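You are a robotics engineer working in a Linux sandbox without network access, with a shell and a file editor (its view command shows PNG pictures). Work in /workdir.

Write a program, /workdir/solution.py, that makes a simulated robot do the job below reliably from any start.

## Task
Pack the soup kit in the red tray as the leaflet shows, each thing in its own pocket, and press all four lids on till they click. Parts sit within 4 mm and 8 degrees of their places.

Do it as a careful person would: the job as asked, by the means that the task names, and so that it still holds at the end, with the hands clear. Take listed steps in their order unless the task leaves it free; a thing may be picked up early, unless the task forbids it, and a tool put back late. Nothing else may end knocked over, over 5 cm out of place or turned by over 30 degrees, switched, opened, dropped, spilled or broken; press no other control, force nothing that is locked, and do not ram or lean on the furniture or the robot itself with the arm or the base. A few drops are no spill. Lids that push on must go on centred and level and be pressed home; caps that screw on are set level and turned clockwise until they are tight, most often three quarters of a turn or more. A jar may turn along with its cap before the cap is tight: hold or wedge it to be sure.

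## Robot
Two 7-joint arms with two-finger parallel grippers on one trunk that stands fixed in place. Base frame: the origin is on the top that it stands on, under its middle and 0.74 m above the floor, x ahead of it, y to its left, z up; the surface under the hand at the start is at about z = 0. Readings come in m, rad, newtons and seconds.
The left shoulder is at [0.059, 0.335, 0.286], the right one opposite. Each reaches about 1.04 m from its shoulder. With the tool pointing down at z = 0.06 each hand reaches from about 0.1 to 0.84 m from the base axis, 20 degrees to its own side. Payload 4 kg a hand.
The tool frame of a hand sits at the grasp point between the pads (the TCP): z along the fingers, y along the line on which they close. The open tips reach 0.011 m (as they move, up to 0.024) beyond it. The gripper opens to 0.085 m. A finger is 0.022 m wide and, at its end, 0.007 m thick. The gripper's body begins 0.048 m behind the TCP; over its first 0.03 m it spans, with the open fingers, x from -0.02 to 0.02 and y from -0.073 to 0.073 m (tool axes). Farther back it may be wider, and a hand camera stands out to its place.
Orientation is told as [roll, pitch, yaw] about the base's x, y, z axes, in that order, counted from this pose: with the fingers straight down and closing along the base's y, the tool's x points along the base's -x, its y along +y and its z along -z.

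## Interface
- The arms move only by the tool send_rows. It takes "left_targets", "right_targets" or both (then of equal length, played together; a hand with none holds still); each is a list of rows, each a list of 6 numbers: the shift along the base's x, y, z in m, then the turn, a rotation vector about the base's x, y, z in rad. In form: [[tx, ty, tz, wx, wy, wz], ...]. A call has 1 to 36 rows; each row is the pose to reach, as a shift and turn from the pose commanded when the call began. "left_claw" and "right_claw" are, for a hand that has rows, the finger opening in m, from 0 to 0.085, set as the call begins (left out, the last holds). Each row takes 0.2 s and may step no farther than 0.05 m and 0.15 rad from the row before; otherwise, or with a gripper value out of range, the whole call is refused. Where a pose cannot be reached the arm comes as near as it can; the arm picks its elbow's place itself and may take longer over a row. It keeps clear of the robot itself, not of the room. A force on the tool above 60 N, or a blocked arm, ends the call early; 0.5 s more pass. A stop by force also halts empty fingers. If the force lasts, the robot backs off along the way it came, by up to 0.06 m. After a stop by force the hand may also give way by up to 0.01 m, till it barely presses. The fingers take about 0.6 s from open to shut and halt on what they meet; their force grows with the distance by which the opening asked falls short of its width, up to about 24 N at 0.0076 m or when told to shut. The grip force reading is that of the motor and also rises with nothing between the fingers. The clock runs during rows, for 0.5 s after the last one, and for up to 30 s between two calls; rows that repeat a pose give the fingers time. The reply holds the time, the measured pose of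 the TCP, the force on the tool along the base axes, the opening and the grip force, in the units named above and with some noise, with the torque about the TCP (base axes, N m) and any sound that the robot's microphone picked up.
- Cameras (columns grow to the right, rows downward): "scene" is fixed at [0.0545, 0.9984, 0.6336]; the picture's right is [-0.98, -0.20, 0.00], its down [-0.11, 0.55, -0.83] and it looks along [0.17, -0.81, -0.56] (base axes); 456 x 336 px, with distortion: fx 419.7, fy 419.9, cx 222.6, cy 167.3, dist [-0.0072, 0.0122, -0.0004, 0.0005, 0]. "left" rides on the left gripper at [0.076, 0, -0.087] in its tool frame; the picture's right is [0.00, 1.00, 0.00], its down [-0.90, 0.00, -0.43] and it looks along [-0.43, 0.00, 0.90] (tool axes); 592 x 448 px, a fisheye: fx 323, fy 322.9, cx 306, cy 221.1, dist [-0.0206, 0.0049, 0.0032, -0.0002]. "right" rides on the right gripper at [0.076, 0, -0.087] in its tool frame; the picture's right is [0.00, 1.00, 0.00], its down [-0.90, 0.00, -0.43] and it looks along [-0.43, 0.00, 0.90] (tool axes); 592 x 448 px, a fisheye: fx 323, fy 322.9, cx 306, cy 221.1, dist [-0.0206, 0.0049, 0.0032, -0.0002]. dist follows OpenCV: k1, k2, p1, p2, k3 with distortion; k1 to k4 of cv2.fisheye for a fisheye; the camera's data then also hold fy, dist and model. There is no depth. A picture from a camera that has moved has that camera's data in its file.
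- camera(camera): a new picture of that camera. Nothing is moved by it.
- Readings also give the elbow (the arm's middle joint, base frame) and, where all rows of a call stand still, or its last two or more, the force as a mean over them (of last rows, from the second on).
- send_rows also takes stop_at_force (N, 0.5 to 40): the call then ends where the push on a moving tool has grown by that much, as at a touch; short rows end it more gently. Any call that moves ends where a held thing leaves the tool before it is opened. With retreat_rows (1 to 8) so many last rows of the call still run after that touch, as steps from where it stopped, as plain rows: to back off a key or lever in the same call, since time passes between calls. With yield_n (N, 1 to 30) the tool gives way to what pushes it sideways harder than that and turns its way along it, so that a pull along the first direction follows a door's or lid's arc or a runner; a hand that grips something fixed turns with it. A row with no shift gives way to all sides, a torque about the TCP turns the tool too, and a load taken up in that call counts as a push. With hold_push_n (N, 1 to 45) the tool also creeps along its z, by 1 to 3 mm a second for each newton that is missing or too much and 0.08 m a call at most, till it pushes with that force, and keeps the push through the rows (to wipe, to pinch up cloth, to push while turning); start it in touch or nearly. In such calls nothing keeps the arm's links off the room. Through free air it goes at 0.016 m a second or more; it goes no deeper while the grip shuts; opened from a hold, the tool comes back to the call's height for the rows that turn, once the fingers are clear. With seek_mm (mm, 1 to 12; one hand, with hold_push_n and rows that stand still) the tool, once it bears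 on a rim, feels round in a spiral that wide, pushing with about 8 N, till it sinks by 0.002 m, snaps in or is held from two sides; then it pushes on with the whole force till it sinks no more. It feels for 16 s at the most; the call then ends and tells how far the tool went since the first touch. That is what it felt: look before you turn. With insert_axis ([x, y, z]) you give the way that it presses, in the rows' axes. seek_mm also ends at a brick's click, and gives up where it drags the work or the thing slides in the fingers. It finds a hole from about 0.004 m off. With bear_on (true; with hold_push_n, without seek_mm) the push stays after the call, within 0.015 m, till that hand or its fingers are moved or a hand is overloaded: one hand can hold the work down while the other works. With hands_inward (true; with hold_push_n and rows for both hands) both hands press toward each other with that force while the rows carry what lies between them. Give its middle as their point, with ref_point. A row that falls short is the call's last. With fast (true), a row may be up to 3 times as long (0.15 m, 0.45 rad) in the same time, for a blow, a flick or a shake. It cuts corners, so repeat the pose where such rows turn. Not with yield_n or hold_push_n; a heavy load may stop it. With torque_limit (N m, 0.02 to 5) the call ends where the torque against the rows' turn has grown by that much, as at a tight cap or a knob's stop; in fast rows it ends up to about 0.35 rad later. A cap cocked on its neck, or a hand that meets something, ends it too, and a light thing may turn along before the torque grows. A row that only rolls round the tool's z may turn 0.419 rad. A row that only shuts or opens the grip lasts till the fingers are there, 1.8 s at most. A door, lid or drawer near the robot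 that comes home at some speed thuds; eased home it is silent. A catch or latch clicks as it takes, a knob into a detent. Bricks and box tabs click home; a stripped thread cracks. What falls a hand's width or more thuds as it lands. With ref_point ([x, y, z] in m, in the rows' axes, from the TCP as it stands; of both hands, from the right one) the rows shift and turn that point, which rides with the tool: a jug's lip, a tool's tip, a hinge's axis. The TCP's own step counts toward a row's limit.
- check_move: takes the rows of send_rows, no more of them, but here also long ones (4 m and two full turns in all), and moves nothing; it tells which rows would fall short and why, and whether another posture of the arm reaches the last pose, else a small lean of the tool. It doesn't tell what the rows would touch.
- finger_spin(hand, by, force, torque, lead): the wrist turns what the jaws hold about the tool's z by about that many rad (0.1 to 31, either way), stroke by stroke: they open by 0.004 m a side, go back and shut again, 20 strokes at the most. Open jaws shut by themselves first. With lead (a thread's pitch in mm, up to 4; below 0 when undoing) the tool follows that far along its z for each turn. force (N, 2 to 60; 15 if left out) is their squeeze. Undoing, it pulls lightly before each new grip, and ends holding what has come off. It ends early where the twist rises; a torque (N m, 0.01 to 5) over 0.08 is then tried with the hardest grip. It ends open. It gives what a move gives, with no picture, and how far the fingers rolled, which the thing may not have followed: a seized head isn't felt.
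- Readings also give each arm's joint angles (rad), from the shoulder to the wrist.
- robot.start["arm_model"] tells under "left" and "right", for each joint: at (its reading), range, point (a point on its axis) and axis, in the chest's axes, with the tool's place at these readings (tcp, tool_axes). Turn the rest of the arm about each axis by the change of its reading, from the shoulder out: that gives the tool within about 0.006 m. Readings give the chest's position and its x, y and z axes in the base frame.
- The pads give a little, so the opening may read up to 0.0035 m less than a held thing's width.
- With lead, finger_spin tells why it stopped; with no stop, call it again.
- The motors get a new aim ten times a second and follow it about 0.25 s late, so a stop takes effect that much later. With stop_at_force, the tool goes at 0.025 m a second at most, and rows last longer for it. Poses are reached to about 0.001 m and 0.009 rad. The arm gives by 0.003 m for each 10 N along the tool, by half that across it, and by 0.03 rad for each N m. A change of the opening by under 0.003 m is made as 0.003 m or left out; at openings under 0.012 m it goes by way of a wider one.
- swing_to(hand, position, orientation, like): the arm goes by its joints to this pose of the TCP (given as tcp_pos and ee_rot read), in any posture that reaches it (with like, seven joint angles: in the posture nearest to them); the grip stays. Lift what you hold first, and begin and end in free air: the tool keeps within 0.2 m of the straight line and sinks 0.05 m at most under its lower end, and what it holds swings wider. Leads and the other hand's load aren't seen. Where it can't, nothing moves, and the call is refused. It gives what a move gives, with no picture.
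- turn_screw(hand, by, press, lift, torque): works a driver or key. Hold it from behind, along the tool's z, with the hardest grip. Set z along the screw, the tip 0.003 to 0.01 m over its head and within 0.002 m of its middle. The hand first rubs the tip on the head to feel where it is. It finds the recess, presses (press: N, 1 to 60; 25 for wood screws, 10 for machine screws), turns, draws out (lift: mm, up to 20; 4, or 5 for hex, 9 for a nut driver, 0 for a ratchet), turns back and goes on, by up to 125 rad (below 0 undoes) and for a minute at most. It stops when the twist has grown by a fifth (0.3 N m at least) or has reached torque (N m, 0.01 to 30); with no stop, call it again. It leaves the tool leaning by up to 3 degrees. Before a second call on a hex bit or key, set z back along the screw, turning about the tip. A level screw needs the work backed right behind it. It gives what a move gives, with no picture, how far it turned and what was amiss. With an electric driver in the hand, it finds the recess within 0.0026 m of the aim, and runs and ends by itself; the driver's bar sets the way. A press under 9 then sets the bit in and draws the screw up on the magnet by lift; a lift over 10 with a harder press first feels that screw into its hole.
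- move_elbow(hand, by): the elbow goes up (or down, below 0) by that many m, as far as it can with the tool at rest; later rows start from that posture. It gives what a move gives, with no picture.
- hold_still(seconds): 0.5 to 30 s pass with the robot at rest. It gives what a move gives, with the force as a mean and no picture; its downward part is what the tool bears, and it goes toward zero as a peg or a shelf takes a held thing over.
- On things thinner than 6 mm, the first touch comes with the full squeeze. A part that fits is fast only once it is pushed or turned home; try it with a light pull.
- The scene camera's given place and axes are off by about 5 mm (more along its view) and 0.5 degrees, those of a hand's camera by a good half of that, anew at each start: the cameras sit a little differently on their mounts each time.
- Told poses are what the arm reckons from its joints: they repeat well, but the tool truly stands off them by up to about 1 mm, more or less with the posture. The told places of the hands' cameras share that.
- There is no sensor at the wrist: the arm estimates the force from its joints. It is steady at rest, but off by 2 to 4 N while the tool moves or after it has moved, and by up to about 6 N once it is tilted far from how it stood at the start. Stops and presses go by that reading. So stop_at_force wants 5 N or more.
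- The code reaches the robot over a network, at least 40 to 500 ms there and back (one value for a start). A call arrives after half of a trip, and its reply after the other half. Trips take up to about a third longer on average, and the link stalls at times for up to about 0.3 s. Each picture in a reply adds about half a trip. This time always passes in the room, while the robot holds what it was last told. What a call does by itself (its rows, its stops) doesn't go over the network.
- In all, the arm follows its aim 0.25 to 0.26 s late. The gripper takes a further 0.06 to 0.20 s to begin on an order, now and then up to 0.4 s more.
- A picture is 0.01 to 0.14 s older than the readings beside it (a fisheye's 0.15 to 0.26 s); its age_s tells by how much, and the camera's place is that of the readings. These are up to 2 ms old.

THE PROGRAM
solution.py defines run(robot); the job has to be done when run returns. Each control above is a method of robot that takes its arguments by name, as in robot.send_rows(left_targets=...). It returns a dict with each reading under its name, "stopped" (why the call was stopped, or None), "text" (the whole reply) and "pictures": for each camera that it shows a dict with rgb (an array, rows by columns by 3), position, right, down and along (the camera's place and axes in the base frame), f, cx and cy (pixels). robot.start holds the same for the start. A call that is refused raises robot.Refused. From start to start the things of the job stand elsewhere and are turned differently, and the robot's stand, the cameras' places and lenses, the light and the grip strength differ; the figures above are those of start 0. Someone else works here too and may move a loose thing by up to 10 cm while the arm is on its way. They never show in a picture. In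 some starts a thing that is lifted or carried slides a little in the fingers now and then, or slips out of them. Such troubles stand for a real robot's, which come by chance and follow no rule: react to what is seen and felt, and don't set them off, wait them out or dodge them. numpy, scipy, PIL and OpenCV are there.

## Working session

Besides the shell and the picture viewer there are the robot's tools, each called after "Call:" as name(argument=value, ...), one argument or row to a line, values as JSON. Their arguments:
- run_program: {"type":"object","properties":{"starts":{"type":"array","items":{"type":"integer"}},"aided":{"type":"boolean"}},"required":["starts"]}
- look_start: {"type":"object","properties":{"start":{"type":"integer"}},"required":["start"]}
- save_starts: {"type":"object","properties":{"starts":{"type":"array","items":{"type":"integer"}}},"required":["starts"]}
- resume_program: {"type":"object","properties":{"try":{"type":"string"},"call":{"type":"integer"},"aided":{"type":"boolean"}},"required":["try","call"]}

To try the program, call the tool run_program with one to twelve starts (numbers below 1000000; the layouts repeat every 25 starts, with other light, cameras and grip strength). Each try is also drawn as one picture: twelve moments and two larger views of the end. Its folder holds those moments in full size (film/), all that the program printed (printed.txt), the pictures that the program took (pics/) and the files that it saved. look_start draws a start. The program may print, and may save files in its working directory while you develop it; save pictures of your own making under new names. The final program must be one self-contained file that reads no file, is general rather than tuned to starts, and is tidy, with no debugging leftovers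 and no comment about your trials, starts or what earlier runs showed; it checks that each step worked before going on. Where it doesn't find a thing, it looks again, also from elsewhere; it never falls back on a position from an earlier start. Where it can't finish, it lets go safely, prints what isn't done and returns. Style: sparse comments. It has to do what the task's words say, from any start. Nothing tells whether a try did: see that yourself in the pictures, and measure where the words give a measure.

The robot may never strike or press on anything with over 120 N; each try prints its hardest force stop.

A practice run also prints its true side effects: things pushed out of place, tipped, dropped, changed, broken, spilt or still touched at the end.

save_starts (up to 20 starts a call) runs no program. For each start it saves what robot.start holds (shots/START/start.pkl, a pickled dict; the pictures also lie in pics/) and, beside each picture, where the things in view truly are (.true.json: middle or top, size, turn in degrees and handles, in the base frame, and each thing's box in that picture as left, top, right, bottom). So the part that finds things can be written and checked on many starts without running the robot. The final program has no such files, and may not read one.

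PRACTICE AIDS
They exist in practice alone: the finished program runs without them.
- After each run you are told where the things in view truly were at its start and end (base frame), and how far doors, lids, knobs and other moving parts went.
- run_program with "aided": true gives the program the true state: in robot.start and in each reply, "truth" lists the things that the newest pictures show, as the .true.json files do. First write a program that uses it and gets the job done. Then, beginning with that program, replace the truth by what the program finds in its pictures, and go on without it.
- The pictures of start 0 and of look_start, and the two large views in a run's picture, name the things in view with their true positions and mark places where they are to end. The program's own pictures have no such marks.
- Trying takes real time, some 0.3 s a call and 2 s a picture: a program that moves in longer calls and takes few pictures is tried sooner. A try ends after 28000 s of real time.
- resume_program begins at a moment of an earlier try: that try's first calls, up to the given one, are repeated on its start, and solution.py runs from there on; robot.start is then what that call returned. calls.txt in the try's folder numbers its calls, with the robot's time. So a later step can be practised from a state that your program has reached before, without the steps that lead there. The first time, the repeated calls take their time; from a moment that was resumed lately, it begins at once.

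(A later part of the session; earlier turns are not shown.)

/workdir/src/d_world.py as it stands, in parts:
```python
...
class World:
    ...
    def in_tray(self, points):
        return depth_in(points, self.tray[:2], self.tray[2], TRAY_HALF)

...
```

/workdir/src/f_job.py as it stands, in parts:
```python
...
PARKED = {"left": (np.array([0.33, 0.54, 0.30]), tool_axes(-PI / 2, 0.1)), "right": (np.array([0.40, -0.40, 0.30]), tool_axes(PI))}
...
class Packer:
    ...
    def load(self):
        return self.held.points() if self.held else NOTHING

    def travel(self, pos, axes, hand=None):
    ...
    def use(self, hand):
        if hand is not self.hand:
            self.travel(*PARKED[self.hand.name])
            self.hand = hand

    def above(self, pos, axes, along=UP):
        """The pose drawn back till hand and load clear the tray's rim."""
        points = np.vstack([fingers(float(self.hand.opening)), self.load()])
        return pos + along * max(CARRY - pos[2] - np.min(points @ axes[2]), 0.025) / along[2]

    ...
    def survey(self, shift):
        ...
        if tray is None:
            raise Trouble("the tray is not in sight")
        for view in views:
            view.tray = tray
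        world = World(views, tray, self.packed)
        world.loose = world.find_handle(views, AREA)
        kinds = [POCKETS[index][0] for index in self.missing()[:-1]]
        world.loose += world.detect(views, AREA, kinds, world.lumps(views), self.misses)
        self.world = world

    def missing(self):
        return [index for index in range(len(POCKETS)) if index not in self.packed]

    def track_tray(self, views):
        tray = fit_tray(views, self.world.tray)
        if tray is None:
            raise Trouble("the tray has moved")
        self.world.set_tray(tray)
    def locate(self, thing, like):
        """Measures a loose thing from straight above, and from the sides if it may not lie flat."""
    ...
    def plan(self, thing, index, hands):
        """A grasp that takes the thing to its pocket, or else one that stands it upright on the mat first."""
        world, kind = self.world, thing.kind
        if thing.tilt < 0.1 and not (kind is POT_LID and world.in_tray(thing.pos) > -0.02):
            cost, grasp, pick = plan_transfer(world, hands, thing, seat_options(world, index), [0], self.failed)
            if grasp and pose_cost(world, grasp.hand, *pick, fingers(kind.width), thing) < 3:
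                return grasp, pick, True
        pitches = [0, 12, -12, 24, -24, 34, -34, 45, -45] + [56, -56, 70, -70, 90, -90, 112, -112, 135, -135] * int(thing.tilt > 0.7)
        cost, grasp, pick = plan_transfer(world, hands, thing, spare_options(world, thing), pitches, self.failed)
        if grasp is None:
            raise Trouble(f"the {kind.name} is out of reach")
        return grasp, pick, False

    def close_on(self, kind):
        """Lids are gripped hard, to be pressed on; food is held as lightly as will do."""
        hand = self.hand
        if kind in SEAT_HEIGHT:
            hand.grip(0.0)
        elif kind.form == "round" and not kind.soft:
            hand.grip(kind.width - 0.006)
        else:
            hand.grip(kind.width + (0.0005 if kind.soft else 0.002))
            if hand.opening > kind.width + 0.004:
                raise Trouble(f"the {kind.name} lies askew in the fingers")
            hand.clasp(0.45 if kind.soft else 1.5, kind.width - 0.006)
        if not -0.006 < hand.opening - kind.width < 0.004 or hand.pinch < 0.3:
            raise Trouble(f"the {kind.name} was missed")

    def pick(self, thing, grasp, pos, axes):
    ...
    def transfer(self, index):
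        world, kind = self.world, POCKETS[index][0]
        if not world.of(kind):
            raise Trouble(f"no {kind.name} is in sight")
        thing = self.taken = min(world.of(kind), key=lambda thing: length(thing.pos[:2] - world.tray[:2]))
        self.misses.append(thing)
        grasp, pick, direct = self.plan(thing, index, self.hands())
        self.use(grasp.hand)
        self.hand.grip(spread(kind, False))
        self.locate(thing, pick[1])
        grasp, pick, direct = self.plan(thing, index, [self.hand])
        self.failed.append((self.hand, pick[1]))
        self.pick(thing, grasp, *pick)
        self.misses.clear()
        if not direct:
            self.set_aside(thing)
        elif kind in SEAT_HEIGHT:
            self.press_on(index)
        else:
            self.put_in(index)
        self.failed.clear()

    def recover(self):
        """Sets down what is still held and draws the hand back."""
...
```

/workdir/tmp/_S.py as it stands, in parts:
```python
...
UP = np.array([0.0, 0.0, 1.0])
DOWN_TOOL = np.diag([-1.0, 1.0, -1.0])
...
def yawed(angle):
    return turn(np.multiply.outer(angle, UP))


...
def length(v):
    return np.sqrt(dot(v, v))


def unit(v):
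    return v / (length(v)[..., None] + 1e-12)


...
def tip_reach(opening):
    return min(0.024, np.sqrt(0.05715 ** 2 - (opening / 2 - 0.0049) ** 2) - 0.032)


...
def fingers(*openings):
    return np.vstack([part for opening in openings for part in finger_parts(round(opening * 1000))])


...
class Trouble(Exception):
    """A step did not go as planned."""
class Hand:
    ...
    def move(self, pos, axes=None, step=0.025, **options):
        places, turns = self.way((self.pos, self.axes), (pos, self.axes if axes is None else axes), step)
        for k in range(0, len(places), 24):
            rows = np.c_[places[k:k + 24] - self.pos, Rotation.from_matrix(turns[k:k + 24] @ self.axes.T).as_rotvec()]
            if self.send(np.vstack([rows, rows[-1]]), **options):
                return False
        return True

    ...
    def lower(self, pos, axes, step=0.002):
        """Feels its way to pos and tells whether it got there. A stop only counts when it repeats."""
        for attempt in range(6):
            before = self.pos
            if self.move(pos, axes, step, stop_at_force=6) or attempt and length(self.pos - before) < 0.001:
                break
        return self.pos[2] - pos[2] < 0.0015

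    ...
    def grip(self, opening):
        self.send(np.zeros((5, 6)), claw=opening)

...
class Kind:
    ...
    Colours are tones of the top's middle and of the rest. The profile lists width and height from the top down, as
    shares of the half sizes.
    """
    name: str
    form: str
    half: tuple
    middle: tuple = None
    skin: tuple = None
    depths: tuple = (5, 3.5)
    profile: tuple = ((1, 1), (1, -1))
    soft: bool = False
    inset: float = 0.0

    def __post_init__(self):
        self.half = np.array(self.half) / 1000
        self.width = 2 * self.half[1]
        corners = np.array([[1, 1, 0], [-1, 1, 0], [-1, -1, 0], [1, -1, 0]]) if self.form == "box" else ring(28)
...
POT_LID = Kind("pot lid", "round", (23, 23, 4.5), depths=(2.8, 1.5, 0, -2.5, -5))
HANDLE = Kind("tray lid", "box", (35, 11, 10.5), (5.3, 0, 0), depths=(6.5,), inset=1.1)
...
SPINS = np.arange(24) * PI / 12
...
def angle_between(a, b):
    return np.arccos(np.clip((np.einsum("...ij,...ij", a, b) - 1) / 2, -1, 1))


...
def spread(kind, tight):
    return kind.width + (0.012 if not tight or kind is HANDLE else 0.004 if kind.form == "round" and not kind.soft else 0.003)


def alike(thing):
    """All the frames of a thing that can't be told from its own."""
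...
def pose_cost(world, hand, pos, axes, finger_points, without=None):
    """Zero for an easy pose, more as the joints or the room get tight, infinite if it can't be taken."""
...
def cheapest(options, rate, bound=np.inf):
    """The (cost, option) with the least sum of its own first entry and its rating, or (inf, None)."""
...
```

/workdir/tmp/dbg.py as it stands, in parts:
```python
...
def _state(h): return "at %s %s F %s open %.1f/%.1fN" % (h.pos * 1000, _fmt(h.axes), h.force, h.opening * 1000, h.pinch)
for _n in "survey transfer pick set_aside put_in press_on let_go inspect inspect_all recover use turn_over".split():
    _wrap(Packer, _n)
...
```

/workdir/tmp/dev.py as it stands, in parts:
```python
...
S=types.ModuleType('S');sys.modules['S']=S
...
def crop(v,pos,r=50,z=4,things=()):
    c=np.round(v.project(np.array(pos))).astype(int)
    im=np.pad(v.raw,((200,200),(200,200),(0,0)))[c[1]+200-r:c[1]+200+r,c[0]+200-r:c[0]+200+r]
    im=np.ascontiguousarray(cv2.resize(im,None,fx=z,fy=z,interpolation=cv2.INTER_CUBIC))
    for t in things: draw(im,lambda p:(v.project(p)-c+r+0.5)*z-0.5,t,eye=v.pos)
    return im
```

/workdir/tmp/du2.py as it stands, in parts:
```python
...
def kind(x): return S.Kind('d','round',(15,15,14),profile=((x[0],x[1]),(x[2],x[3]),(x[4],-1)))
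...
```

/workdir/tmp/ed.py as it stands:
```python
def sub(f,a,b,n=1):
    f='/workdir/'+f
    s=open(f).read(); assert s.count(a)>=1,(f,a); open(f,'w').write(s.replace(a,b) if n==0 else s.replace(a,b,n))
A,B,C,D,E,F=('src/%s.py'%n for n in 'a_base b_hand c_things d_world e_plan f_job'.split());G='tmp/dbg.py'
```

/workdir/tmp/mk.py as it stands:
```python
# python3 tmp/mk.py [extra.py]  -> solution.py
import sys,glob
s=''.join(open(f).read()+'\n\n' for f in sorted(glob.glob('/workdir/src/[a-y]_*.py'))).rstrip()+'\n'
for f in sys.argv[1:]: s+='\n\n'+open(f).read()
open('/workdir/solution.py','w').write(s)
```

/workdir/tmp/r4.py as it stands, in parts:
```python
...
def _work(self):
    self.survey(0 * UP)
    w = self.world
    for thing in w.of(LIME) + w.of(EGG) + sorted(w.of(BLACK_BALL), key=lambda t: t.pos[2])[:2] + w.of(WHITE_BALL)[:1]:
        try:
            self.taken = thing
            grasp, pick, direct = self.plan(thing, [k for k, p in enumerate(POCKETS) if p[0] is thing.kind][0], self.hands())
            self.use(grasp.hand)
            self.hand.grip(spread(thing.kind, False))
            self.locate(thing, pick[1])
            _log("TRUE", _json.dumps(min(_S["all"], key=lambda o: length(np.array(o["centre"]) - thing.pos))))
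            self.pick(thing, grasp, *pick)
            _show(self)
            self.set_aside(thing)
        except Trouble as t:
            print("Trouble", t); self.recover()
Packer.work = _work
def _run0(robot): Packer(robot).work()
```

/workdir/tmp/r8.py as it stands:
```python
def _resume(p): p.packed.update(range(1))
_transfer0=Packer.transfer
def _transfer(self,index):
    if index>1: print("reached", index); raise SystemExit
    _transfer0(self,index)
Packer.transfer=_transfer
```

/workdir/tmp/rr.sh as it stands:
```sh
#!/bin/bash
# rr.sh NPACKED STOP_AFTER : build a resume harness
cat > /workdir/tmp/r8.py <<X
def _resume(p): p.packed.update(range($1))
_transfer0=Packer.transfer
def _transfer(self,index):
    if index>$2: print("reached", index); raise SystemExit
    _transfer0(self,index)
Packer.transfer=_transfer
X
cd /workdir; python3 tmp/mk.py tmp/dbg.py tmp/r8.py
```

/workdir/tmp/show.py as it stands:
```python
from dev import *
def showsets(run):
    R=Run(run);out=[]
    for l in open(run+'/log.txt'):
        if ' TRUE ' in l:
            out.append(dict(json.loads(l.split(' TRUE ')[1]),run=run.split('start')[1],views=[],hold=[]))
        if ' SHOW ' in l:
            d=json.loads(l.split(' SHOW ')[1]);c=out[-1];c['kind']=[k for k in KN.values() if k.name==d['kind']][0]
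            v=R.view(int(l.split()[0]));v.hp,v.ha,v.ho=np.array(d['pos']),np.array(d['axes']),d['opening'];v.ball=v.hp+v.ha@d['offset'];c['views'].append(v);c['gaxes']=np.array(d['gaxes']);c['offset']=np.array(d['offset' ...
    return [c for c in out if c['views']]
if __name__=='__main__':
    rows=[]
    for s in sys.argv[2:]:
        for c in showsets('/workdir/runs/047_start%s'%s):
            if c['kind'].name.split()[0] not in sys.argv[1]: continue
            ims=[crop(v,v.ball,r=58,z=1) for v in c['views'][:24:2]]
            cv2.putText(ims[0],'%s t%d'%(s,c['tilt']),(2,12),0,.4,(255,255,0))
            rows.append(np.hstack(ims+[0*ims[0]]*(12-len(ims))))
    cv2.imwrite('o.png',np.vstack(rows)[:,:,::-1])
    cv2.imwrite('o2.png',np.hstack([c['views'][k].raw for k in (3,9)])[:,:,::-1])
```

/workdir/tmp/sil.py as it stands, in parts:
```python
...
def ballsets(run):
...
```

```bash
cd /workdir/tmp; cat > a.py <<'E'
from ed import *
sub(C,'depths: tuple = (5, 3.5)','depths: tuple = (5, 3.5, 2)')
sub(F,'''        self.world = world

''','''        self.world = world
        for index, thing in product(self.missing()[:-1], world.loose):
            seat = world.seats[index]
            in_place = length(thing.pos - seat.pos) < 0.003 and angle_between(alike(thing), seat.axes).min() < 0.135
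            if thing.kind is seat.kind and thing.kind is not POT_LID and in_place:
                world.loose.remove(thing)
                self.packed.add(index)

''')
sub(F,'''        if grasp is None:
            raise Trouble(f"the {kind.name} is out of reach")
        return grasp, pick, False
''','''        return grasp, pick, False

    def drag(self, thing):
        """Draws a thing out of a corner of the tray, with the shut fingertips on its top."""
        world, hand = self.world, self.hand
        inward = unit(np.r_[world.tray[:2] - thing.pos[:2], 0])
        pos = thing.pos + tip_reach(0.0) * UP
        options = [(angle_between(axes, hand.axes), axes) for axes in yawed(SPINS) @ DOWN_TOOL]
        best = cheapest(options, lambda axes: pose_cost(world, hand, pos + 0.004 * UP, axes, fingers(0.0), thing))[1]
        if best:
            hand.grip(0.0)
            self.travel(self.above(pos, best[0]), best[0])
            hand.lower(pos, best[0], 0.001)
            hand.move(hand.pos + 0.002 * UP)
            hand.move(hand.pos + 0.025 * inward, step=0.003, stop_at_force=8)
            hand.move(self.above(hand.pos, hand.axes), step=0.005)
''')
sub(F,'''        self.use(grasp.hand)
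        self.hand.grip(spread(kind, False))
        self.locate(thing, pick[1])
        grasp, pick, direct = self.plan(thing, index, [self.hand])
''','''        self.use(grasp.hand if grasp else self.left if thing.pos[1] > 0.1 else self.right)
        self.hand.grip(spread(kind, False))
        self.locate(thing, pick and pick[1])
        grasp, pick, direct = self.plan(thing, index, [self.hand])
        if grasp is None:
            if world.in_tray(thing.pos) > 0 and not kind.soft and kind is not HANDLE:
                self.drag(thing)
            raise Trouble(f"the {kind.name} is out of reach")
''')
sub(G,'use turn_over"','use turn_over drag"')
E
python3 a.py; ./rr.sh 0 0; echo "LIMIT=3" >> r8.py; cd ..; python3 tmp/mk.py tmp/dbg.py tmp/r8.py
```

```text
(no output)
```

Call:
resume_program(
  try="057_start155",
  call=111,
  aided=true,
)

```text
start 155: the program ran to its end; ended at 675 s after 213 calls; force stops 0; side effects: none; picture: runs/058_start155/film.png
truly, at the start (base frame, m): black soup ball middle [0.277, 0.286, 0.023], turned 37.0 degrees; black soup ball middle [0.229, 0.307, 0.023], turned -93.0 degrees; black soup ball middle [0.153, 0.391, 0.013], turned -41.0 degrees; white fish ball middle [0.311, 0.235, 0.023], turned -89.0 degrees; white fish ball middle [0.144, 0.3, 0.013], turned -137.0 degrees; white fish ball middle [0.31, 0.379, 0.023], turned -83.0 degrees; fried tofu piece middle [0.371, 0.217, 0.022], turned -169.0 degrees; fried tofu piece middle [0.405, 0.305, 0.022], turned -46.0 degrees; dumpling middle [0.464, 0.264, 0.024], turned -167.0 degrees; dumpling middle [0.532, 0.447, 0.014], turned 146.0 degrees; small lime middle [0.389, 0.383, 0.023], turned -82.0 degrees; braised quail egg middle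 [0.506, 0.368, 0.022], turned -59.0 degrees; white seasoning pot middle [0.237, 0.107, 0.023], turned -174.0 degrees; yellow seasoning pot middle [0.217, -0.065, 0.023], turned -179.0 degrees; blue seasoning pot middle [0.16, 0.202, 0.013], turned 109.0 degrees; pot lid middle [0.076, -0.181, 0.005], turned -72.0 degrees
truly, at the end (base frame, m): black soup ball middle [0.277, 0.286, 0.023], turned 37.0 degrees; black soup ball middle [0.229, 0.307, 0.023], turned -93.0 degrees; black soup ball middle [0.153, 0.391, 0.013], turned -41.0 degrees; white fish ball middle [0.311, 0.235, 0.023], turned -89.0 degrees; white fish ball middle [0.144, 0.3, 0.013], turned -137.0 degrees; white fish ball middle [0.31, 0.379, 0.023], turned -83.0 degrees; fried tofu piece middle [0.371, 0.217, 0.022], turned -169.0 degrees; fried tofu piece middle [0.405, 0.305, 0.022], turned -46.0 degrees; dumpling middle [0.464, 0.264, 0.024], turned -167.0 degrees; dumpling middle [0.532, 0.447, 0.014], turned 146.0 degrees; small lime middle [0.389, 0.383, 0.023], turned -82.0 degrees; braised quail egg middle [0.506, 0.368, 0.022], turned -59.0 degrees; white seasoning pot middle [0.425, 0.148, 0.026], turned 100.0 degrees; yellow seasoning pot middle [0.217, -0.065, 0.023], turned -179.0 degrees; blue seasoning pot middle [0.16, 0.202, 0.013], turned 109.0 degrees; pot lid middle [0.076, -0.181, 0.005], turned -72.0 degrees
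108 Trouble: the white pot is out of reach
213 reached 1
```

```bash
cd /workdir; cut -c1-200 runs/058_start155/log.txt | grep -vE "settle|ROUTE" | tail -40
```

```text
  87  371.3  transfer 0
  87  371.3   plan [None, None, False] 
  87  371.3   use left
  88  403.3   grip 53.0 -> at [329.8 367.9 216.8] ax(yaw -90 slant 14) F [-2.5  0.4 -1.1] open 53.3/0.1N 
 100  425.5   locate <white pot [323.9 155.2  32.2] tilt 27 yaw -19 s0.67> | true white seasoning pot [-0.9  0.8 -0.2] 
 100  425.5   plan [None, None, False] 
 100  425.5   drag <white pot [323.9 155.2  32.2] tilt 27 yaw -19 s0.67>
 101  429.7    grip 0.0 -> at [447.5 122.1  85.8] ax(yaw -15 slant 34) F [-2.5  1.2 -0.9] open 0.0/20.1N 
 105  440.5    lower False to [323.9 155.2  56.2] at [323.  155.2  64.5] ax(yaw -15 slant 0) F [-1.9 -1.7  0.6] open 0.0/20.2N 
 108  446.0  PRINT Trouble: the white pot is out of reach
 108  446.0  recover
 109  447.5  survey [-12.1  17.6   0. ]
 113  461.7   grip 85.0 -> at [330.2 539.2 299.4] ax(yaw -90 slant 6) F [-0.2  0.2  0.3] open 85.1/0.0N 
 114  463.3   grip 85.0 -> at [ 400.2 -399.6  300. ] ax(yaw 180 slant 0) F [-0.1 -0.1 -1.3] open 85.1/0.1N 
 175  578.5     found 19 of 19 trli(420,-183,31)0.61 yepo(217,-65,23)0.79 li(390,383,23)0.79 eg(507,368,21)0.77 blba(277,285,23)0.73 to(371,216,22)0.71 blba(230,305,23)0.70 to(405,305,22)0.69 blba(154
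 175  578.5  transfer 0
 175  578.5   plan [<left off [-3.  0. 20.] pitch 0>, [[328.6 145.5  54. ], ax(yaw 135 slant 0)], True] 
 175  578.5   use left
 176  610.5   grip 53.0 -> at [317.9 385.8 217.2] ax(yaw -90 slant 14) F [-1.7  0.4  0.3] open 53.3/0.0N 
 188  632.0   locate <white pot [327.9 148.2  34.1] tilt 0 yaw 155 s0.78> | true white seasoning pot [-1.9 -0.2 -0.1] 
 188  632.0   plan [<left off [-3.  0. 20.] pitch 0>, [[330.  146.1  54. ], ax(yaw 135 slant 0)], True] 
 188  632.0   pick <white pot [327.9 148.2  34.1] tilt 0 yaw 155 s0.78> <left off [-3.  0. 20.] pitch 0> [330.  146.1  54. ] ax(yaw 135 slant 0)
 189  635.4    grip 45.0 -> at [242.4  98.8  90.7] ax(yaw -150 slant 17) F [-2.8  1.2 -2.4] open 45.1/0.0N 
 193  641.4    fit in pick <white pot [328.1 147.8  34.1] tilt 0 yaw 155 s0.81> moved [ 0.2 -0.5  0. ] colour 0.05  | true white seasoning pot [-2.1  0.2 -0.1]
 194  645.7    lower True to [330.  146.1  54. ] at [330.6 146.1  53.8] ax(yaw 135 slant 0) F [-2.6  1.   0.3] open 45.1/0.0N 
 195  647.7    grip 35.0 -> at [330.6 146.1  54. ] ax(yaw 135 slant 0) F [-2.7  1.   0.6] open 40.3/19.0N 
 196  649.6   put_in 0
 200  655.7    held white seasoning pot true offset in tool [0.5 0.4 0.1] open 40.3
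 200  655.7    fit in check_hold <white pot [457.6 166.1  93.2] tilt 0 yaw 45 s0.50> moved [0.  0.  0.2] colour 0.20  | true white seasoning pot [-0.6 -0.1 -0.2]
 200  655.7    track_tray 379.0 73.3 0.69 
 202  658.1    bring [[423.7 145.5  46.9], ax(yaw 45 slant 0)] 
 203  662.9    lower True to [423.7 145.5  56.9] at [424.  145.8  56.8] ax(yaw 45 slant 0) F [-2.7  0.9  0. ] open 40.3/18.9N 
 204  665.0    lower True to [423.7 145.5  46.9] at [423.8 144.8  46.8] ax(yaw 45 slant 0) F [-2.9 -0.6 -1. ] open 40.3/18.5N 
 204  665.0    let_go
 205  666.8     grip 45.0 -> at [423.7 144.8  46.8] ax(yaw 45 slant 0) F [-2.9 -0.6 -0.8] open 45.1/0.1N 
 206  669.2    inspect 0
 213  674.5     track_tray 379.3 73.4 0.64 
 213  674.5     fit in check_pocket <white pot [427.1 147.7  26. ] tilt 0 yaw 91 s0.82> moved [ 0.7 -0.2  0. ] colour 0.04  | true white seasoning pot [-2.1  0.3 -0. ]
 213  674.5     fit in check_pocket <white pot [427.1 148.   26.2] tilt 3 yaw 91 s0.85> moved [0.  0.3 0.2] colour 0.03  | true white seasoning pot [-2.1  0.  -0.2]
 213  674.5  PRINT reached 1
```

```bash
cd /workdir/tmp; cat > a.py <<'E'
from ed import *
sub(F,'''        self.recover()
        if self.world:
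            self.travel(*PARKED[self.hand.name])
''','''        try:
            self.recover()
            if self.world:
                self.travel(*PARKED[self.hand.name])
        except (Trouble, self.robot.Refused) as trouble:
            print("Trouble:", trouble)
''')
E
python3 a.py; cp -r ../src src_v7; cd ..; python3 tmp/mk.py tmp/dbg.py; cat tmp/r4.py; cat tmp/show4.py; cat tmp/show3.py | head -60; cat tmp/sil5.py; ls runs | grep -E "^04[57]"
```

```text
def _show(self):
    holder, viewer = self.hands()
    world, grasp = self.world, self.held
    meeting = np.array([0.42, world.tray[1] + 0.2, 0.085])
    lean = {hand: yawed(0.2) @ turn([-0.175 - hand.side * PI / 4, 0, 0]) for hand in (holder, viewer)}
    poses = [(meeting - axes @ grasp.offset, axes) for axes in lean[holder] @ tool_axes(SPINS)]
    poses = sorted((pose for pose in poses if holder.slack(*pose) > 0.1), key=lambda pose: holder.posture(*pose)[6])
    pos, axes = max(((meeting - axes @ (CAMERA_AT + 0.115 * UP), axes) for axes in lean[viewer] @ tool_axes(SPINS[::12])), key=lambda pose: viewer.slack(*pose))
    viewer.grip(0.012)
    self.travel(*poses[0])
    self.travel(pos - 0.08 * axes[:, 2], axes, viewer)
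    viewer.move(pos, axes)
    for pose in poses:
        holder.move(*pose)
        viewer.look()
        _log("SHOW", _json.dumps(dict(kind=grasp.kind.name, pos=holder.pos.tolist(), axes=holder.axes.tolist(), opening=float(holder.opening), offset=grasp.offset.tolist(), gaxes=grasp.axes.tolist())))
    viewer.move(pos - 0.08 * axes[:, 2], axes)
    self.travel(*PARKED[viewer.name], viewer)
def _work(self):
    self.survey(0 * UP)
    w = self.world
    for thing in w.of(LIME) + w.of(EGG) + sorted(w.of(BLACK_BALL), key=lambda t: t.pos[2])[:2] + w.of(WHITE_BALL)[:1]:
        try:
            self.taken = thing
            grasp, pick, direct = self.plan(thing, [k for k, p in enumerate(POCKETS) if p[0] is thing.kind][0], self.hands())
            self.use(grasp.hand)
            self.hand.grip(spread(thing.kind, False))
            self.locate(thing, pick[1])
            _log("TRUE", _json.dumps(min(_S["all"], key=lambda o: length(np.array(o["centre"]) - thing.pos))))
            self.pick(thing, grasp, *pick)
            _show(self)
            self.set_aside(thing)
        except Trouble as t:
            print("Trouble", t); self.recover()
Packer.work = _work
def _run0(robot): Packer(robot).work()
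from show3 import *
def edges(v,kind,centre,dil=7):
    R0=kind.half[0]
    hidden=np.zeros(v.free.shape,np.uint8);back=hidden.copy()
    near=((v.pos-v.hp)@v.ha[:,1])
    for k,part in enumerate(S.finger_parts(round(v.ho*1000))):
        front=(k<4)==(near>0) or abs(near)<0.02
        cv2.fillConvexPoly(hidden if front else back,cv2.convexHull(v.project(v.hp+part@v.ha.T).astype(np.int32)),1)
    hidden=cv2.dilate(hidden,np.ones((dil,dil)));back=cv2.dilate(back,np.ones((dil,dil)))
    c=S.ring(N);pos=centre
    ray=S.unit(pos-v.pos);a=S.unit(v.ha[:,2]-ray*(ray@v.ha[:,2]));b=np.cross(ray,a)
    u=c[:,:1]*a+c[:,1:2]*b
    s=R0/np.linalg.norm(pos-v.pos);u=u*np.sqrt(1-s*s)-ray*s
    r=R0+np.arange(-0.0025,0.0021,0.0001)
    uv=v.project(pos+r[None,:,None]*u[:,None]);rgb=S.sample(v.rgb,uv)
    t=np.sqrt(rgb)@S.OPPONENTS*[1,2.5,2.5]
    g=np.linalg.norm(t[:,6:]-t[:,:-6],axis=2);k=g.argmax(1)
    w=np.clip(g-g.max(1,keepdims=True)*0.6,0,None)*(abs(np.arange(g.shape[1])-k[:,None])<10)
    rr=w@r[3:-3]/(w.sum(1)+1e-9)
    return dict(u=u@v.ha,side=c[:,1],r=rr,g=g.max(1),ok=S.sample(hidden,uv[:,25])==0,back=S.sample(back,uv[:,25])>0,b=b,ray=ray@v.ha)
def measure(c):
    x=np.zeros(4);E=None
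    for it in range(4):
        E=[edges(v,c['kind'],v.ball+v.ha@x[:3]+(0 if E is None else E[0]['b']*x[3])) for v in c['views']]
        ok=np.concatenate([e['ok'] for e in E]);A=np.vstack([np.c_[e['u'],e['side'],np.ones(N)] for e in E])[ok];r=np.concatenate([e['r'] for e in E])[ok];W=np.ones(len(r))
        for _ in range(10):
            d=np.linalg.lstsq(A*W[:,None],r*W,rcond=None)[0];W=1/np.sqrt(1+((r-A@d)/0.0003)**2)
        x+=d[:4]
    for e in E: e['res']=e['r']-np.c_[e['u'],e['side'],np.ones(N)]@d;e['R']=d[4]
    return E,x,np.median(abs(r-A@d))
if __name__=='__main__':
    C=[]
    for s in (1,9,18,21,4,22):
        for c in showsets('/workdir/runs/047_start%s'%s):
            E,x,m=measure(c);F,_=trueframe(c)
            print(s,c['kind'].name,x*1000,'mad %.2f'%(m*1000))
            C.append(dict(run=s,name=c['kind'].name,tilt=c['tilt'],P=E,F=F,gaxes=c['gaxes']))
    pickle.dump(C,open('showC.pkl','wb'))
    rows=[]
    for name in ('lime','egg'):
      for own in (0,1):
        ims=[]
        for c in C:
            if c['name']==name:
                c2=dict(c,kind=[k for k in KN.values() if k.name==name][0],P=[dict(P,u=P['u']@c['F']*[1,1,-1] if own else P['u']) for P in c['P']]);ims.append(cv2.resize(chart(c2),None,fx=.8,fy=.8))
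        rows.append(np.hstack(ims))
    cv2.imwrite('o.png',np.vstack(rows)[:,:,::-1])
from show2 import *
from scipy.optimize import least_squares
from scipy.spatial.transform import Rotation as Ro
def trueframe(c):
    T=[min(v.truth,key=lambda o:np.linalg.norm(o['centre']-v.ball)) for v in c['views']]
    tl=np.radians([o['tilt'] for o in T]);yw=np.radians([o['yaw'] for o in T]);A=np.array([v.ha for v in c['views']])
    def res(x):
        M=A@Ro.from_rotvec(x).as_matrix()
        return np.r_[np.arccos(np.clip(M[:,2,2],-1,1))-tl,0.3*S.wrap(np.arctan2(M[:,1,0],M[:,0,0])-yw)*np.hypot(M[:,1,0],M[:,0,0])]
    r=min((least_squares(res,x,loss='soft_l1',f_scale=.02) for x in Ro.random(12,random_state=0).as_rotvec()),key=lambda r:r.cost)
    return Ro.from_rotvec(r.x).as_matrix(),np.degrees(np.median(abs(r.fun)))
if __name__=='__main__':
    C=[]
    for s in (1,9,18,21,4,22):
        for c in showsets('/workdir/runs/047_start%s'%s):
            c['P']=[silhouette(v,c['kind']) for v in c['views']];c['F'],e=trueframe(c);f=-c['F'][:,2]
            up=c['gaxes'].T@-S.UP
            print(s,c['kind'].name.ljust(10),'t%3d'%c['tilt'],'grasp pitch %2.0f'%np.degrees(S.slant(c['gaxes'])),'foot in tool',f,'angle from nominal %.0f'%np.degrees(np.arccos(f@up)),'err %.1f'%e,'open %.1f'%(1000*c['views'][0].ho),'pos',np.median([P['pos'] for P in c['P']],0)*1000)
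            C.append(dict(run=s,name=c['kind'].name,tilt=c['tilt'],P=c['P'],F=c['F'],gaxes=c['gaxes']))
    pickle.dump(C,open('showC.pkl','wb'))
    rows=[]
    for name in ('lime','egg','black ball','white ball'):
        ims=[]
        for c in C:
            if c['name']==name:
                c2=dict(c,kind=[k for k in KN.values() if k.name==name][0],P=[dict(P,u=P['u']@c['F']*[1,1,-1]) for P in c['P']]);ims.append(cv2.resize(chart(c2),None,fx=.8,fy=.8))
        for k in range(0,len(ims),6): rows.append(np.hstack(ims[k:k+6]))
    cv2.imwrite('o.png',np.vstack(rows)[:,:,::-1])
from sil4 import *
def cands(tilts=(0,44,76,108,143),N=36):
    out=[(0,0)]+[(t,a) for t in tilts[1:] for a in np.arange(N)*360/N]
    t,a=np.radians(out).T
    return np.array(out),-np.c_[np.sin(t)*np.cos(a),np.sin(t)*np.sin(a),np.cos(t)]
def costs(P,kind,n,alpha=26,prol=0.0,sig=0.00025):
    tot=0
    A=np.c_[S.ring(72)[:,:2],np.ones(72)]
    for u,r,g,pos,R in P:
        c=n@u.T
        # silhouette of a clipped sphere
        ray=S.unit(u.mean(0));e=S.unit(u-u.mean(0))
        dl=np.arcsin(np.clip(n@ray,-1,1))[:,None]-np.arcsin(np.linalg.norm(u.mean(0)))
        m=S.unit(n-np.outer(n@ray,ray))
        half=np.arccos(np.clip(np.cos(np.radians(alpha))/np.cos(dl),-1,1))
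        depth=1-np.cos(np.clip(np.radians(alpha)-abs(dl),0,None))
        phi=np.arccos(np.clip(m@e.T,-1,1))
        model=-R*depth*np.clip(1-(phi/(half+1e-6))**2,0,None)+R*prol*c**2
        d=r-model;W=np.ones(d.shape)
        for _ in range(4):
            x=np.linalg.solve(np.einsum('ki,ia,ib->kab',W,A,A),((W*d)@A)[...,None])[...,0];res=d-x@A.T;W=1/(1+(res/sig)**2)
        tot=tot+np.log1p((res/sig)**2).sum(1)
    return tot
if __name__=='__main__':
  C=[c for s in (1,9,18,21,22,4,14) for c in ballsets('/workdir/runs/045_start%d'%s) if c['kind'] in (S.EGG,S.LIME)]
  for c in C: c['P']=[radii(v,c['pos'],c['kind'].half[0]) for v in c['views']]
  ta,n=cands()
  for alpha,prol in ((26,0.035),(30,0.045)):
    for c in C:
        k=costs(c['P'],c['kind'],n,alpha,prol*(c['kind'] is S.EGG));k=k[0]-k
        print(c['run'].rjust(2),c['name'].ljust(5),'t%3d'%c['tilt'],' | '.join('%3d: %6.1f az %3d'%(t,k[ta[:,0]==t].max(),ta[ta[:,0]==t][k[ta[:,0]==t].argmax(),1]) for t in (44,76,108,143)))
    print()
045_start1
045_start14
045_start18
045_start21
045_start22
045_start4
045_start9
047_start1
047_start18
047_start21
047_start22
047_start4
047_start9
```

```bash
cd /workdir/tmp; cat show2.py; cat > a.py <<'E'
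from show3 import *
rows=[]
for s in (1,9,21,22):
    for c in showsets('/workdir/runs/047_start%s'%s):
        if c['kind'] in (S.LIME,S.EGG):
            V=c['views'];V=V[::max(1,len(V)//8)][:8]
            rows.append(np.hstack([crop(v,v.ball,r=50,z=1.5 and 2)[20:180,20:180] for v in V]));print(s,c['kind'].name,c['tilt'],len(c['views']))
cv2.imwrite('o.png',np.vstack(rows)[:,:,::-1])
E
python3 a.py
```

```text
from show import *
import pickle
N=72
def silhouette(v,kind):
    R0=kind.half[0];pos=v.ball.copy()
    hidden=np.zeros(v.free.shape,np.uint8);back=hidden.copy()
    parts=S.finger_parts(round(v.ho*1000))
    near=((v.pos-v.hp)@v.ha[:,1])
    for k,part in enumerate(parts):
        front=(k<4)==(near>0) or abs(near)<0.02
        cv2.fillConvexPoly(hidden if front else back,cv2.convexHull(v.project(v.hp+part@v.ha.T).astype(np.int32)),1)
    hidden=cv2.dilate(hidden,np.ones((9,9)));back=cv2.dilate(back,np.ones((9,9)))
    c=S.ring(N)
    for it in range(4):
        ray=S.unit(pos-v.pos);a=S.unit(v.ha[:,2]-ray*(ray@v.ha[:,2]));b=np.cross(ray,a)
        u=c[:,:1]*a+c[:,1:2]*b
        s=R0/np.linalg.norm(pos-v.pos);u=u*np.sqrt(1-s*s)-ray*s
        r=R0+np.arange(-0.003,0.0026,0.0001)
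        uv=v.project(pos+r[None,:,None]*u[:,None])
        rgb=S.sample(v.rgb,uv)
        ok=S.sample(hidden,uv[:,30])==0;bk=S.sample(back,uv[:,30])>0
        t=np.sqrt(rgb)@S.OPPONENTS*[1,2.5,2.5]
        g=np.linalg.norm(t[:,6:]-t[:,:-6],axis=2)
        k=g.argmax(1)
        w=np.clip(g-g.max(1,keepdims=True)*0.6,0,None)*(abs(np.arange(g.shape[1])-k[:,None])<10)
        rr=w@r[3:-3]/(w.sum(1)+1e-9)
        A=np.c_[c[:,:2],np.ones(N)];W=ok*1.0
        for _ in range(10):
            x=np.linalg.lstsq(np.vstack([A*W[:,None],np.diag([.05,.05,1])]),np.r_[rr*W,0,0,R0],rcond=None)[0];W=ok/np.sqrt(1+((rr-A@x)/0.0002)**2)
        pos=pos+x[0]*a+x[1]*b
    return dict(u=u@v.ha,res=rr-A@x,g=g.max(1),ok=ok,back=bk,pos=(pos-v.ball)@v.ha,R=x[2],ray=ray@v.ha)
def chart(c):
    im=np.full((150,300,3),128,np.uint8)
    for P in c['P']:
        for u,r,ok in zip(P['u'],P['res'],P['ok']):
            if ok:
                x=(np.arctan2(u[1],u[0])/2/np.pi+.5)*300;y=np.arccos(-u[2])/np.pi*150
                q=np.clip(r/0.001,-1,1);cv2.rectangle(im,(int(x-4),int(y-2)),(int(x+4),int(y+2)),(255,255*(1+q),255*(1+q)) if q<0 else (255*(1-q),255*(1-q),255),-1)
    cv2.putText(im,'%s %s t%d R%.1f'%(c['run'],c['kind'].name,c['tilt'],1000*np.median([P['R'] for P in c['P']])),(2,12),0,.45,(0,0,0))
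    return np.pad(im,((2,2),(2,2),(0,0)))
if __name__=='__main__':
    rows=[];C=[]
    for s in (1,9,18,21,4,22):
        cs=showsets('/workdir/runs/047_start%s'%s)
        for c in cs: c['P']=[silhouette(v,c['kind']) for v in c['views']]
        ims=[chart(c) for c in cs];rows.append(np.hstack(ims+[0*ims[0]]*(5-len(ims))))
    cv2.imwrite('o.png',np.vstack(rows)[:,:,::-1])
1 lime 143 22
1 egg 142 22
9 lime 76 22
9 egg 45 22
21 lime 108 22
21 egg 0 22
22 lime 0 23
22 egg 76 23
```

View /workdir/tmp/o.png

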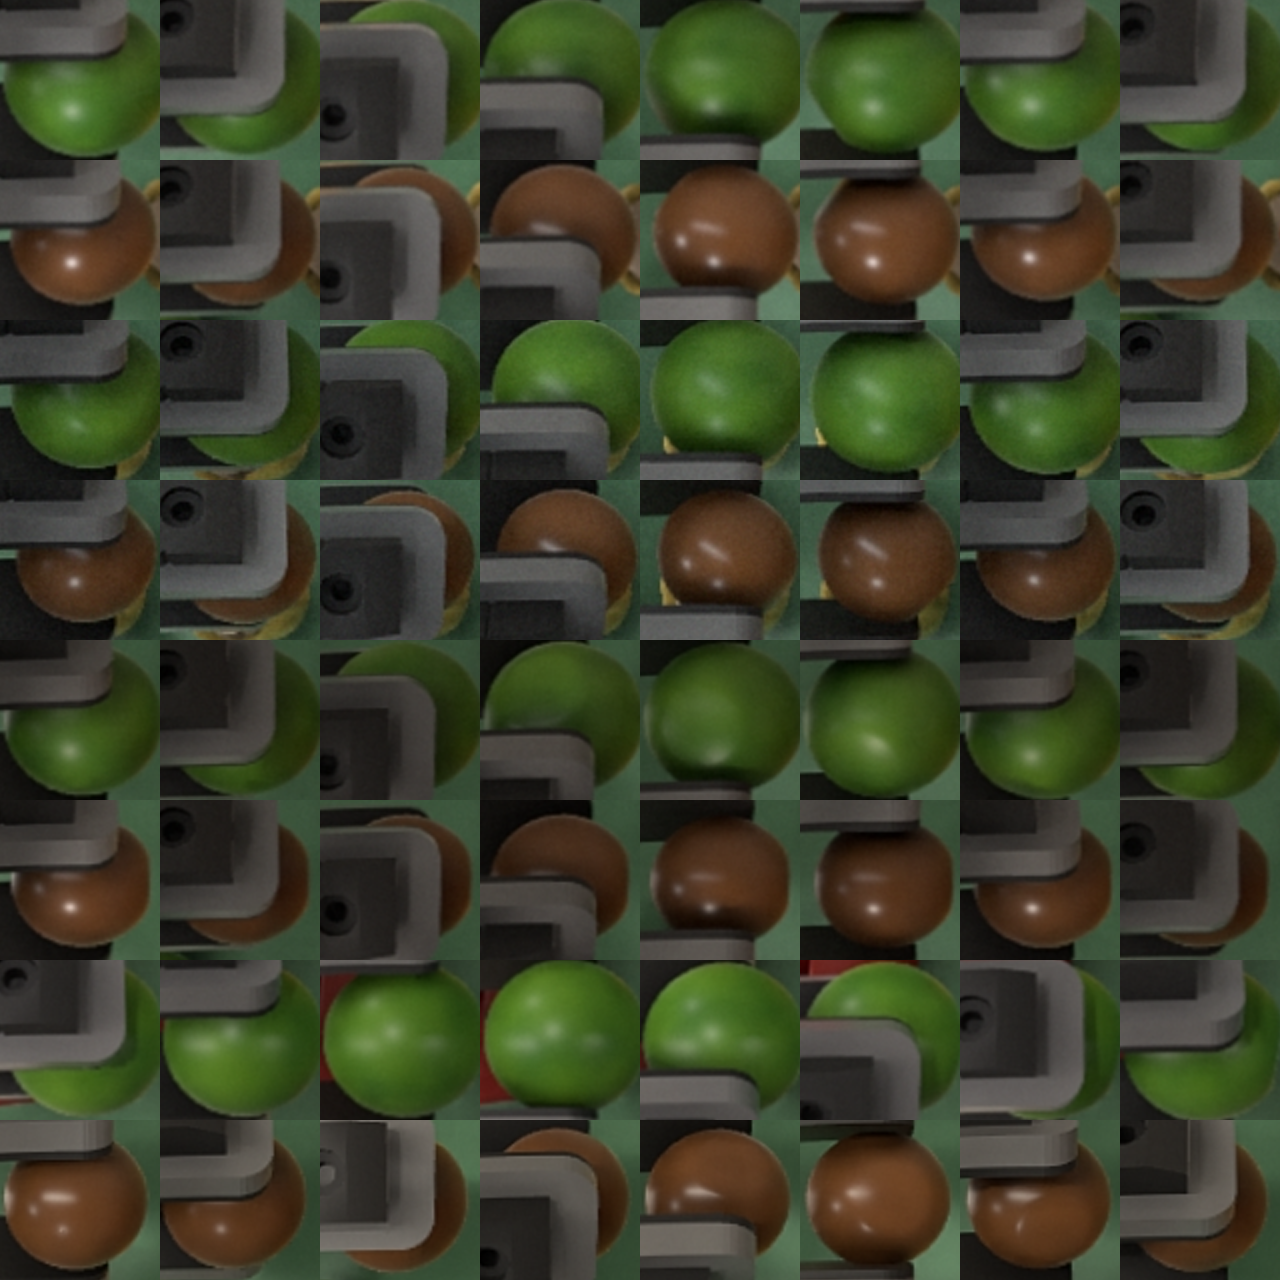

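```bash
cd /workdir/tmp; cat > a.py <<'E'
from q import *
C=pickle.load(open('showC.pkl','rb'))
rows=[]
for name in ('lime','egg'):
    ims=[]
    for c in C:
        if c['name']!=name: continue
        im=np.full((200,370,3),255,np.uint8);n=-c['F'][:,2]
        u=np.vstack([P['u'][P['ok']] for P in c['P']]);r=np.concatenate([P['res'][P['ok']] for P in c['P']]);bk=np.concatenate([P['back'][P['ok']] for P in c['P']])
        a=np.degrees(np.arccos(S.unit(u)@n))
        for y in (-1,0,1): cv2.line(im,(0,int(80-y*60)),(370,int(80-y*60)),(200,200,200))
        for x,y,b in zip(a,r,bk): cv2.circle(im,(int(x*2+5),int(80-y*60000)),1,(0,140,255) if b else (0,0,0),-1)
        cv2.putText(im,'%s %s t%d foot %s R%.1f'%(c['run'],name,c['tilt'],n.round(1),c['P'][0]['R']*1000),(2,190),0,.45,(255,0,0))
        ims.append(im)
    rows+=[np.hstack(ims[:3]),np.hstack(ims[3:])]
cv2.imwrite('o.png',np.vstack(rows)[:,:,::-1])
E
python3 a.py
```

```text
(no output)
```

View /workdir/tmp/o.png

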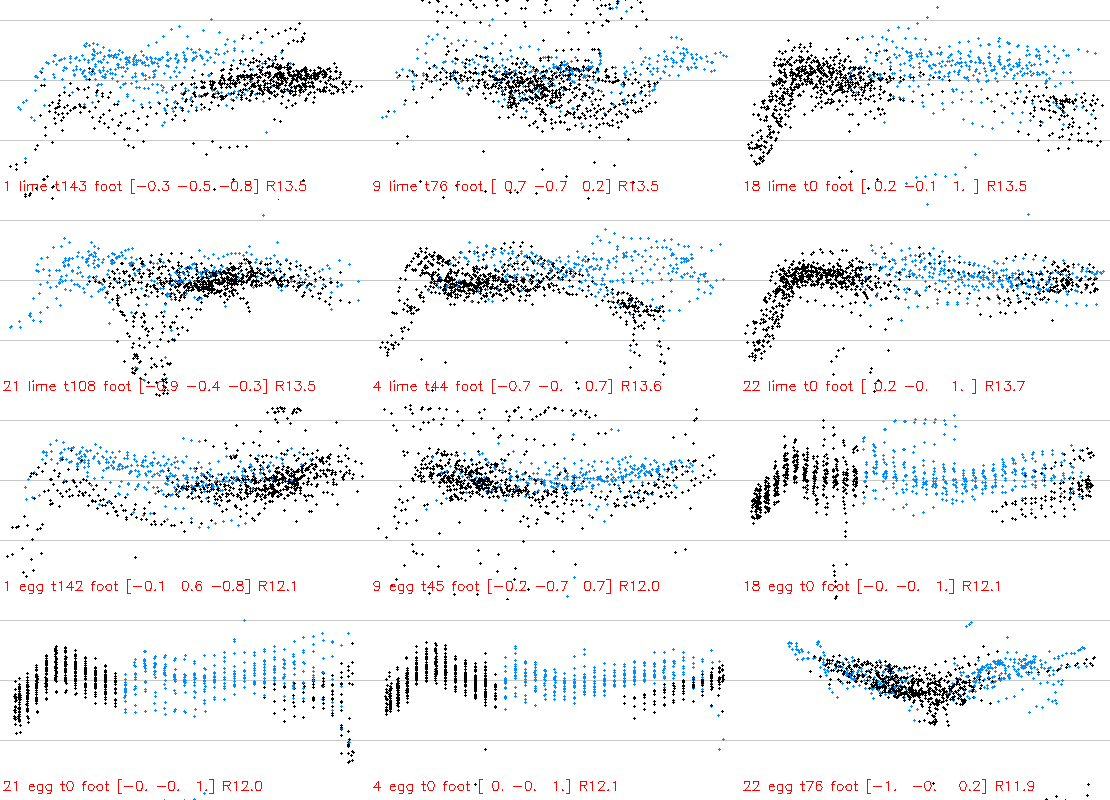

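```bash
cd /workdir/tmp; cat r3.py; cat sil.py | head -50; cat sil4.py | head -40; cat > a.py <<'E'
from sil4 import *
rows=[]
for s in (1,9,21,4,22):
    for c in ballsets('/workdir/runs/045_start%d'%s):
        if c['kind'] is S.LIME or c['kind'] is S.EGG and s in (9,22):
            V=(c['views']*2)[:7]
            rows.append(np.hstack([crop(v,c['pos'],r=40,z=2) for v in V]));print(s,c['kind'].name,c['tilt'],len(c['views']))
cv2.imwrite('o.png',np.vstack(rows)[:,:,::-1])
E
python3 a.py
```

```text
def _work(self):
    self.survey(0 * UP)
    for thing in [t for t in self.world.loose if t.kind.form == "ball"]:
        try:
            grasp, pick, direct = self.plan(thing, [k for k, p in enumerate(POCKETS) if p[0] is thing.kind][0], self.hands())
            self.use(grasp.hand)
            self.hand.grip(spread(thing.kind, False))
            self.locate(thing, pick[1])
            for side in ring(6):
                toward = unit(UP + 1.15 * side)
                v = self.look_at(thing.pos, toward)
                _log("BALL", thing.kind.name, list(thing.pos.round(5).tolist()), "miss %.0f" % np.degrees(np.arccos(unit(v.pos - thing.pos) @ toward)), "dist %.0f" % (1000 * length(v.pos - thing.pos)))
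        except Trouble as t:
            print("Trouble", t)
Packer.work = _work
def _run0(robot): Packer(robot).work()
from dev import *
import re
def ballsets(run):
    R=Run(run);out=[];cur=None
    for l in open(run+'/log.txt'):
        if ' locate <' in l: cur=None;top=max(n for n in R.meta if n<=int(l.split()[0]))
        m=re.match(r'\s*(\d+).*BALL (.*) \[(.*)\] miss',l)
        if m:
            if cur is None:
                cur=dict(name=m[2],pos=np.array(eval(m[3])),ns=[top]);out.append(cur)
            cur['ns'].append(int(m[1]))
    for c in out:
        c['views']=[R.view(n) for n in c['ns']]
        o=min(c['views'][0].truth,key=lambda o:np.linalg.norm(o['centre']-c['pos']));c['tilt']=o['tilt'];c['yaw']=o['yaw'];c['run']=run.split('start')[1]
        c['kind']=[k for k in KN.values() if k.name==c['name']][0]
    return out
if __name__=='__main__':
    rows=[]
    for s in (1,9,18,21,22,4,14):
        for c in ballsets('/workdir/runs/045_start%d'%s):
            if c['tilt']>3:
                ims=[crop(v,c['pos'],r=40,z=2) for v in c['views']]
                cv2.putText(ims[0],'%s t%d'%(s,c['tilt']),(2,12),0,.4,(255,255,0))
                rows.append(np.hstack(ims+[0*ims[0]]*(7-len(ims))))
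    cv2.imwrite('o.png',np.vstack(rows)[:,:,::-1])
from sil import *
import pickle,os
def radii(v,pos,R0,N=72):
    pos=pos.copy()
    for it in range(3):
        ray=S.unit(pos-v.pos);a=S.unit(np.cross(ray,[0.6,0.8,0]));b=np.cross(ray,a)
        u=S.ring(N)[:,:1]*a+S.ring(N)[:,1:2]*b
        s=R0/np.linalg.norm(pos-v.pos);u=u*np.sqrt(1-s*s)-ray*s
        r=R0+np.arange(-0.003,0.0026,0.0001)
        rgb=S.sample(v.rgb,v.project(pos+r[None,:,None]*u[:,None]))
        rgb=(np.roll(rgb,1,0)+2*rgb+np.roll(rgb,-1,0))/4
        t=np.sqrt(rgb)@S.OPPONENTS*[1,2.5,2.5]
        g=np.linalg.norm(t[:,6:]-t[:,:-6],axis=2)
        k=g.argmax(1)
        w=np.clip(g-g.max(1,keepdims=True)*0.6,0,None)*(abs(np.arange(g.shape[1])-k[:,None])<10)
        rr=w@r[3:-3]/w.sum(1)
        A=np.c_[S.ring(N)[:,:2],np.ones(N)];W=np.ones(N)
        for _ in range(10):
            x=np.linalg.lstsq(A*W[:,None],rr*W,rcond=None)[0];W=1/np.sqrt(1+((rr-A@x)/0.0002)**2)
        pos=pos+x[0]*a+x[1]*b
    return u,rr-A@x,g.max(1),pos,x[2]
def tri(views,ps):
    M=np.array([np.eye(3)-np.outer(*[S.unit(p-v.pos)]*2) for v,p in zip(views,ps)])
    x=np.linalg.solve(M.sum(0),np.einsum('nij,nj',M,np.array(ps)))
    return x,np.sqrt(np.mean([S.length(m@(p-x))**2 for m,p in zip(M,ps)]))
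if __name__=='__main__':
  for s in (1,9,18,21,22,4,14):
    for c in ballsets('/workdir/runs/045_start%d'%s):
        r=[radii(v,c['pos'],c['kind'].half[0]) for v in c['views']]
        x,e=tri(c['views'],[q[3] for q in r])
        print(s,c['name'].ljust(10),c['views'][0].hand.name[0],'t%3d'%c['tilt'],'z %.2f'%((x[2]-c['pos'][2]+c['kind'].half[2])*1000),'res %.2f'%(e*1000),'R %.2f'%(1000*np.mean([q[4] for q in r])),(c['pos']*1000).round())
1 lime 143 7
9 lime 76 7
21 lime 108 7
4 lime 44 7
22 lime 0 7
22 egg 76 7
```

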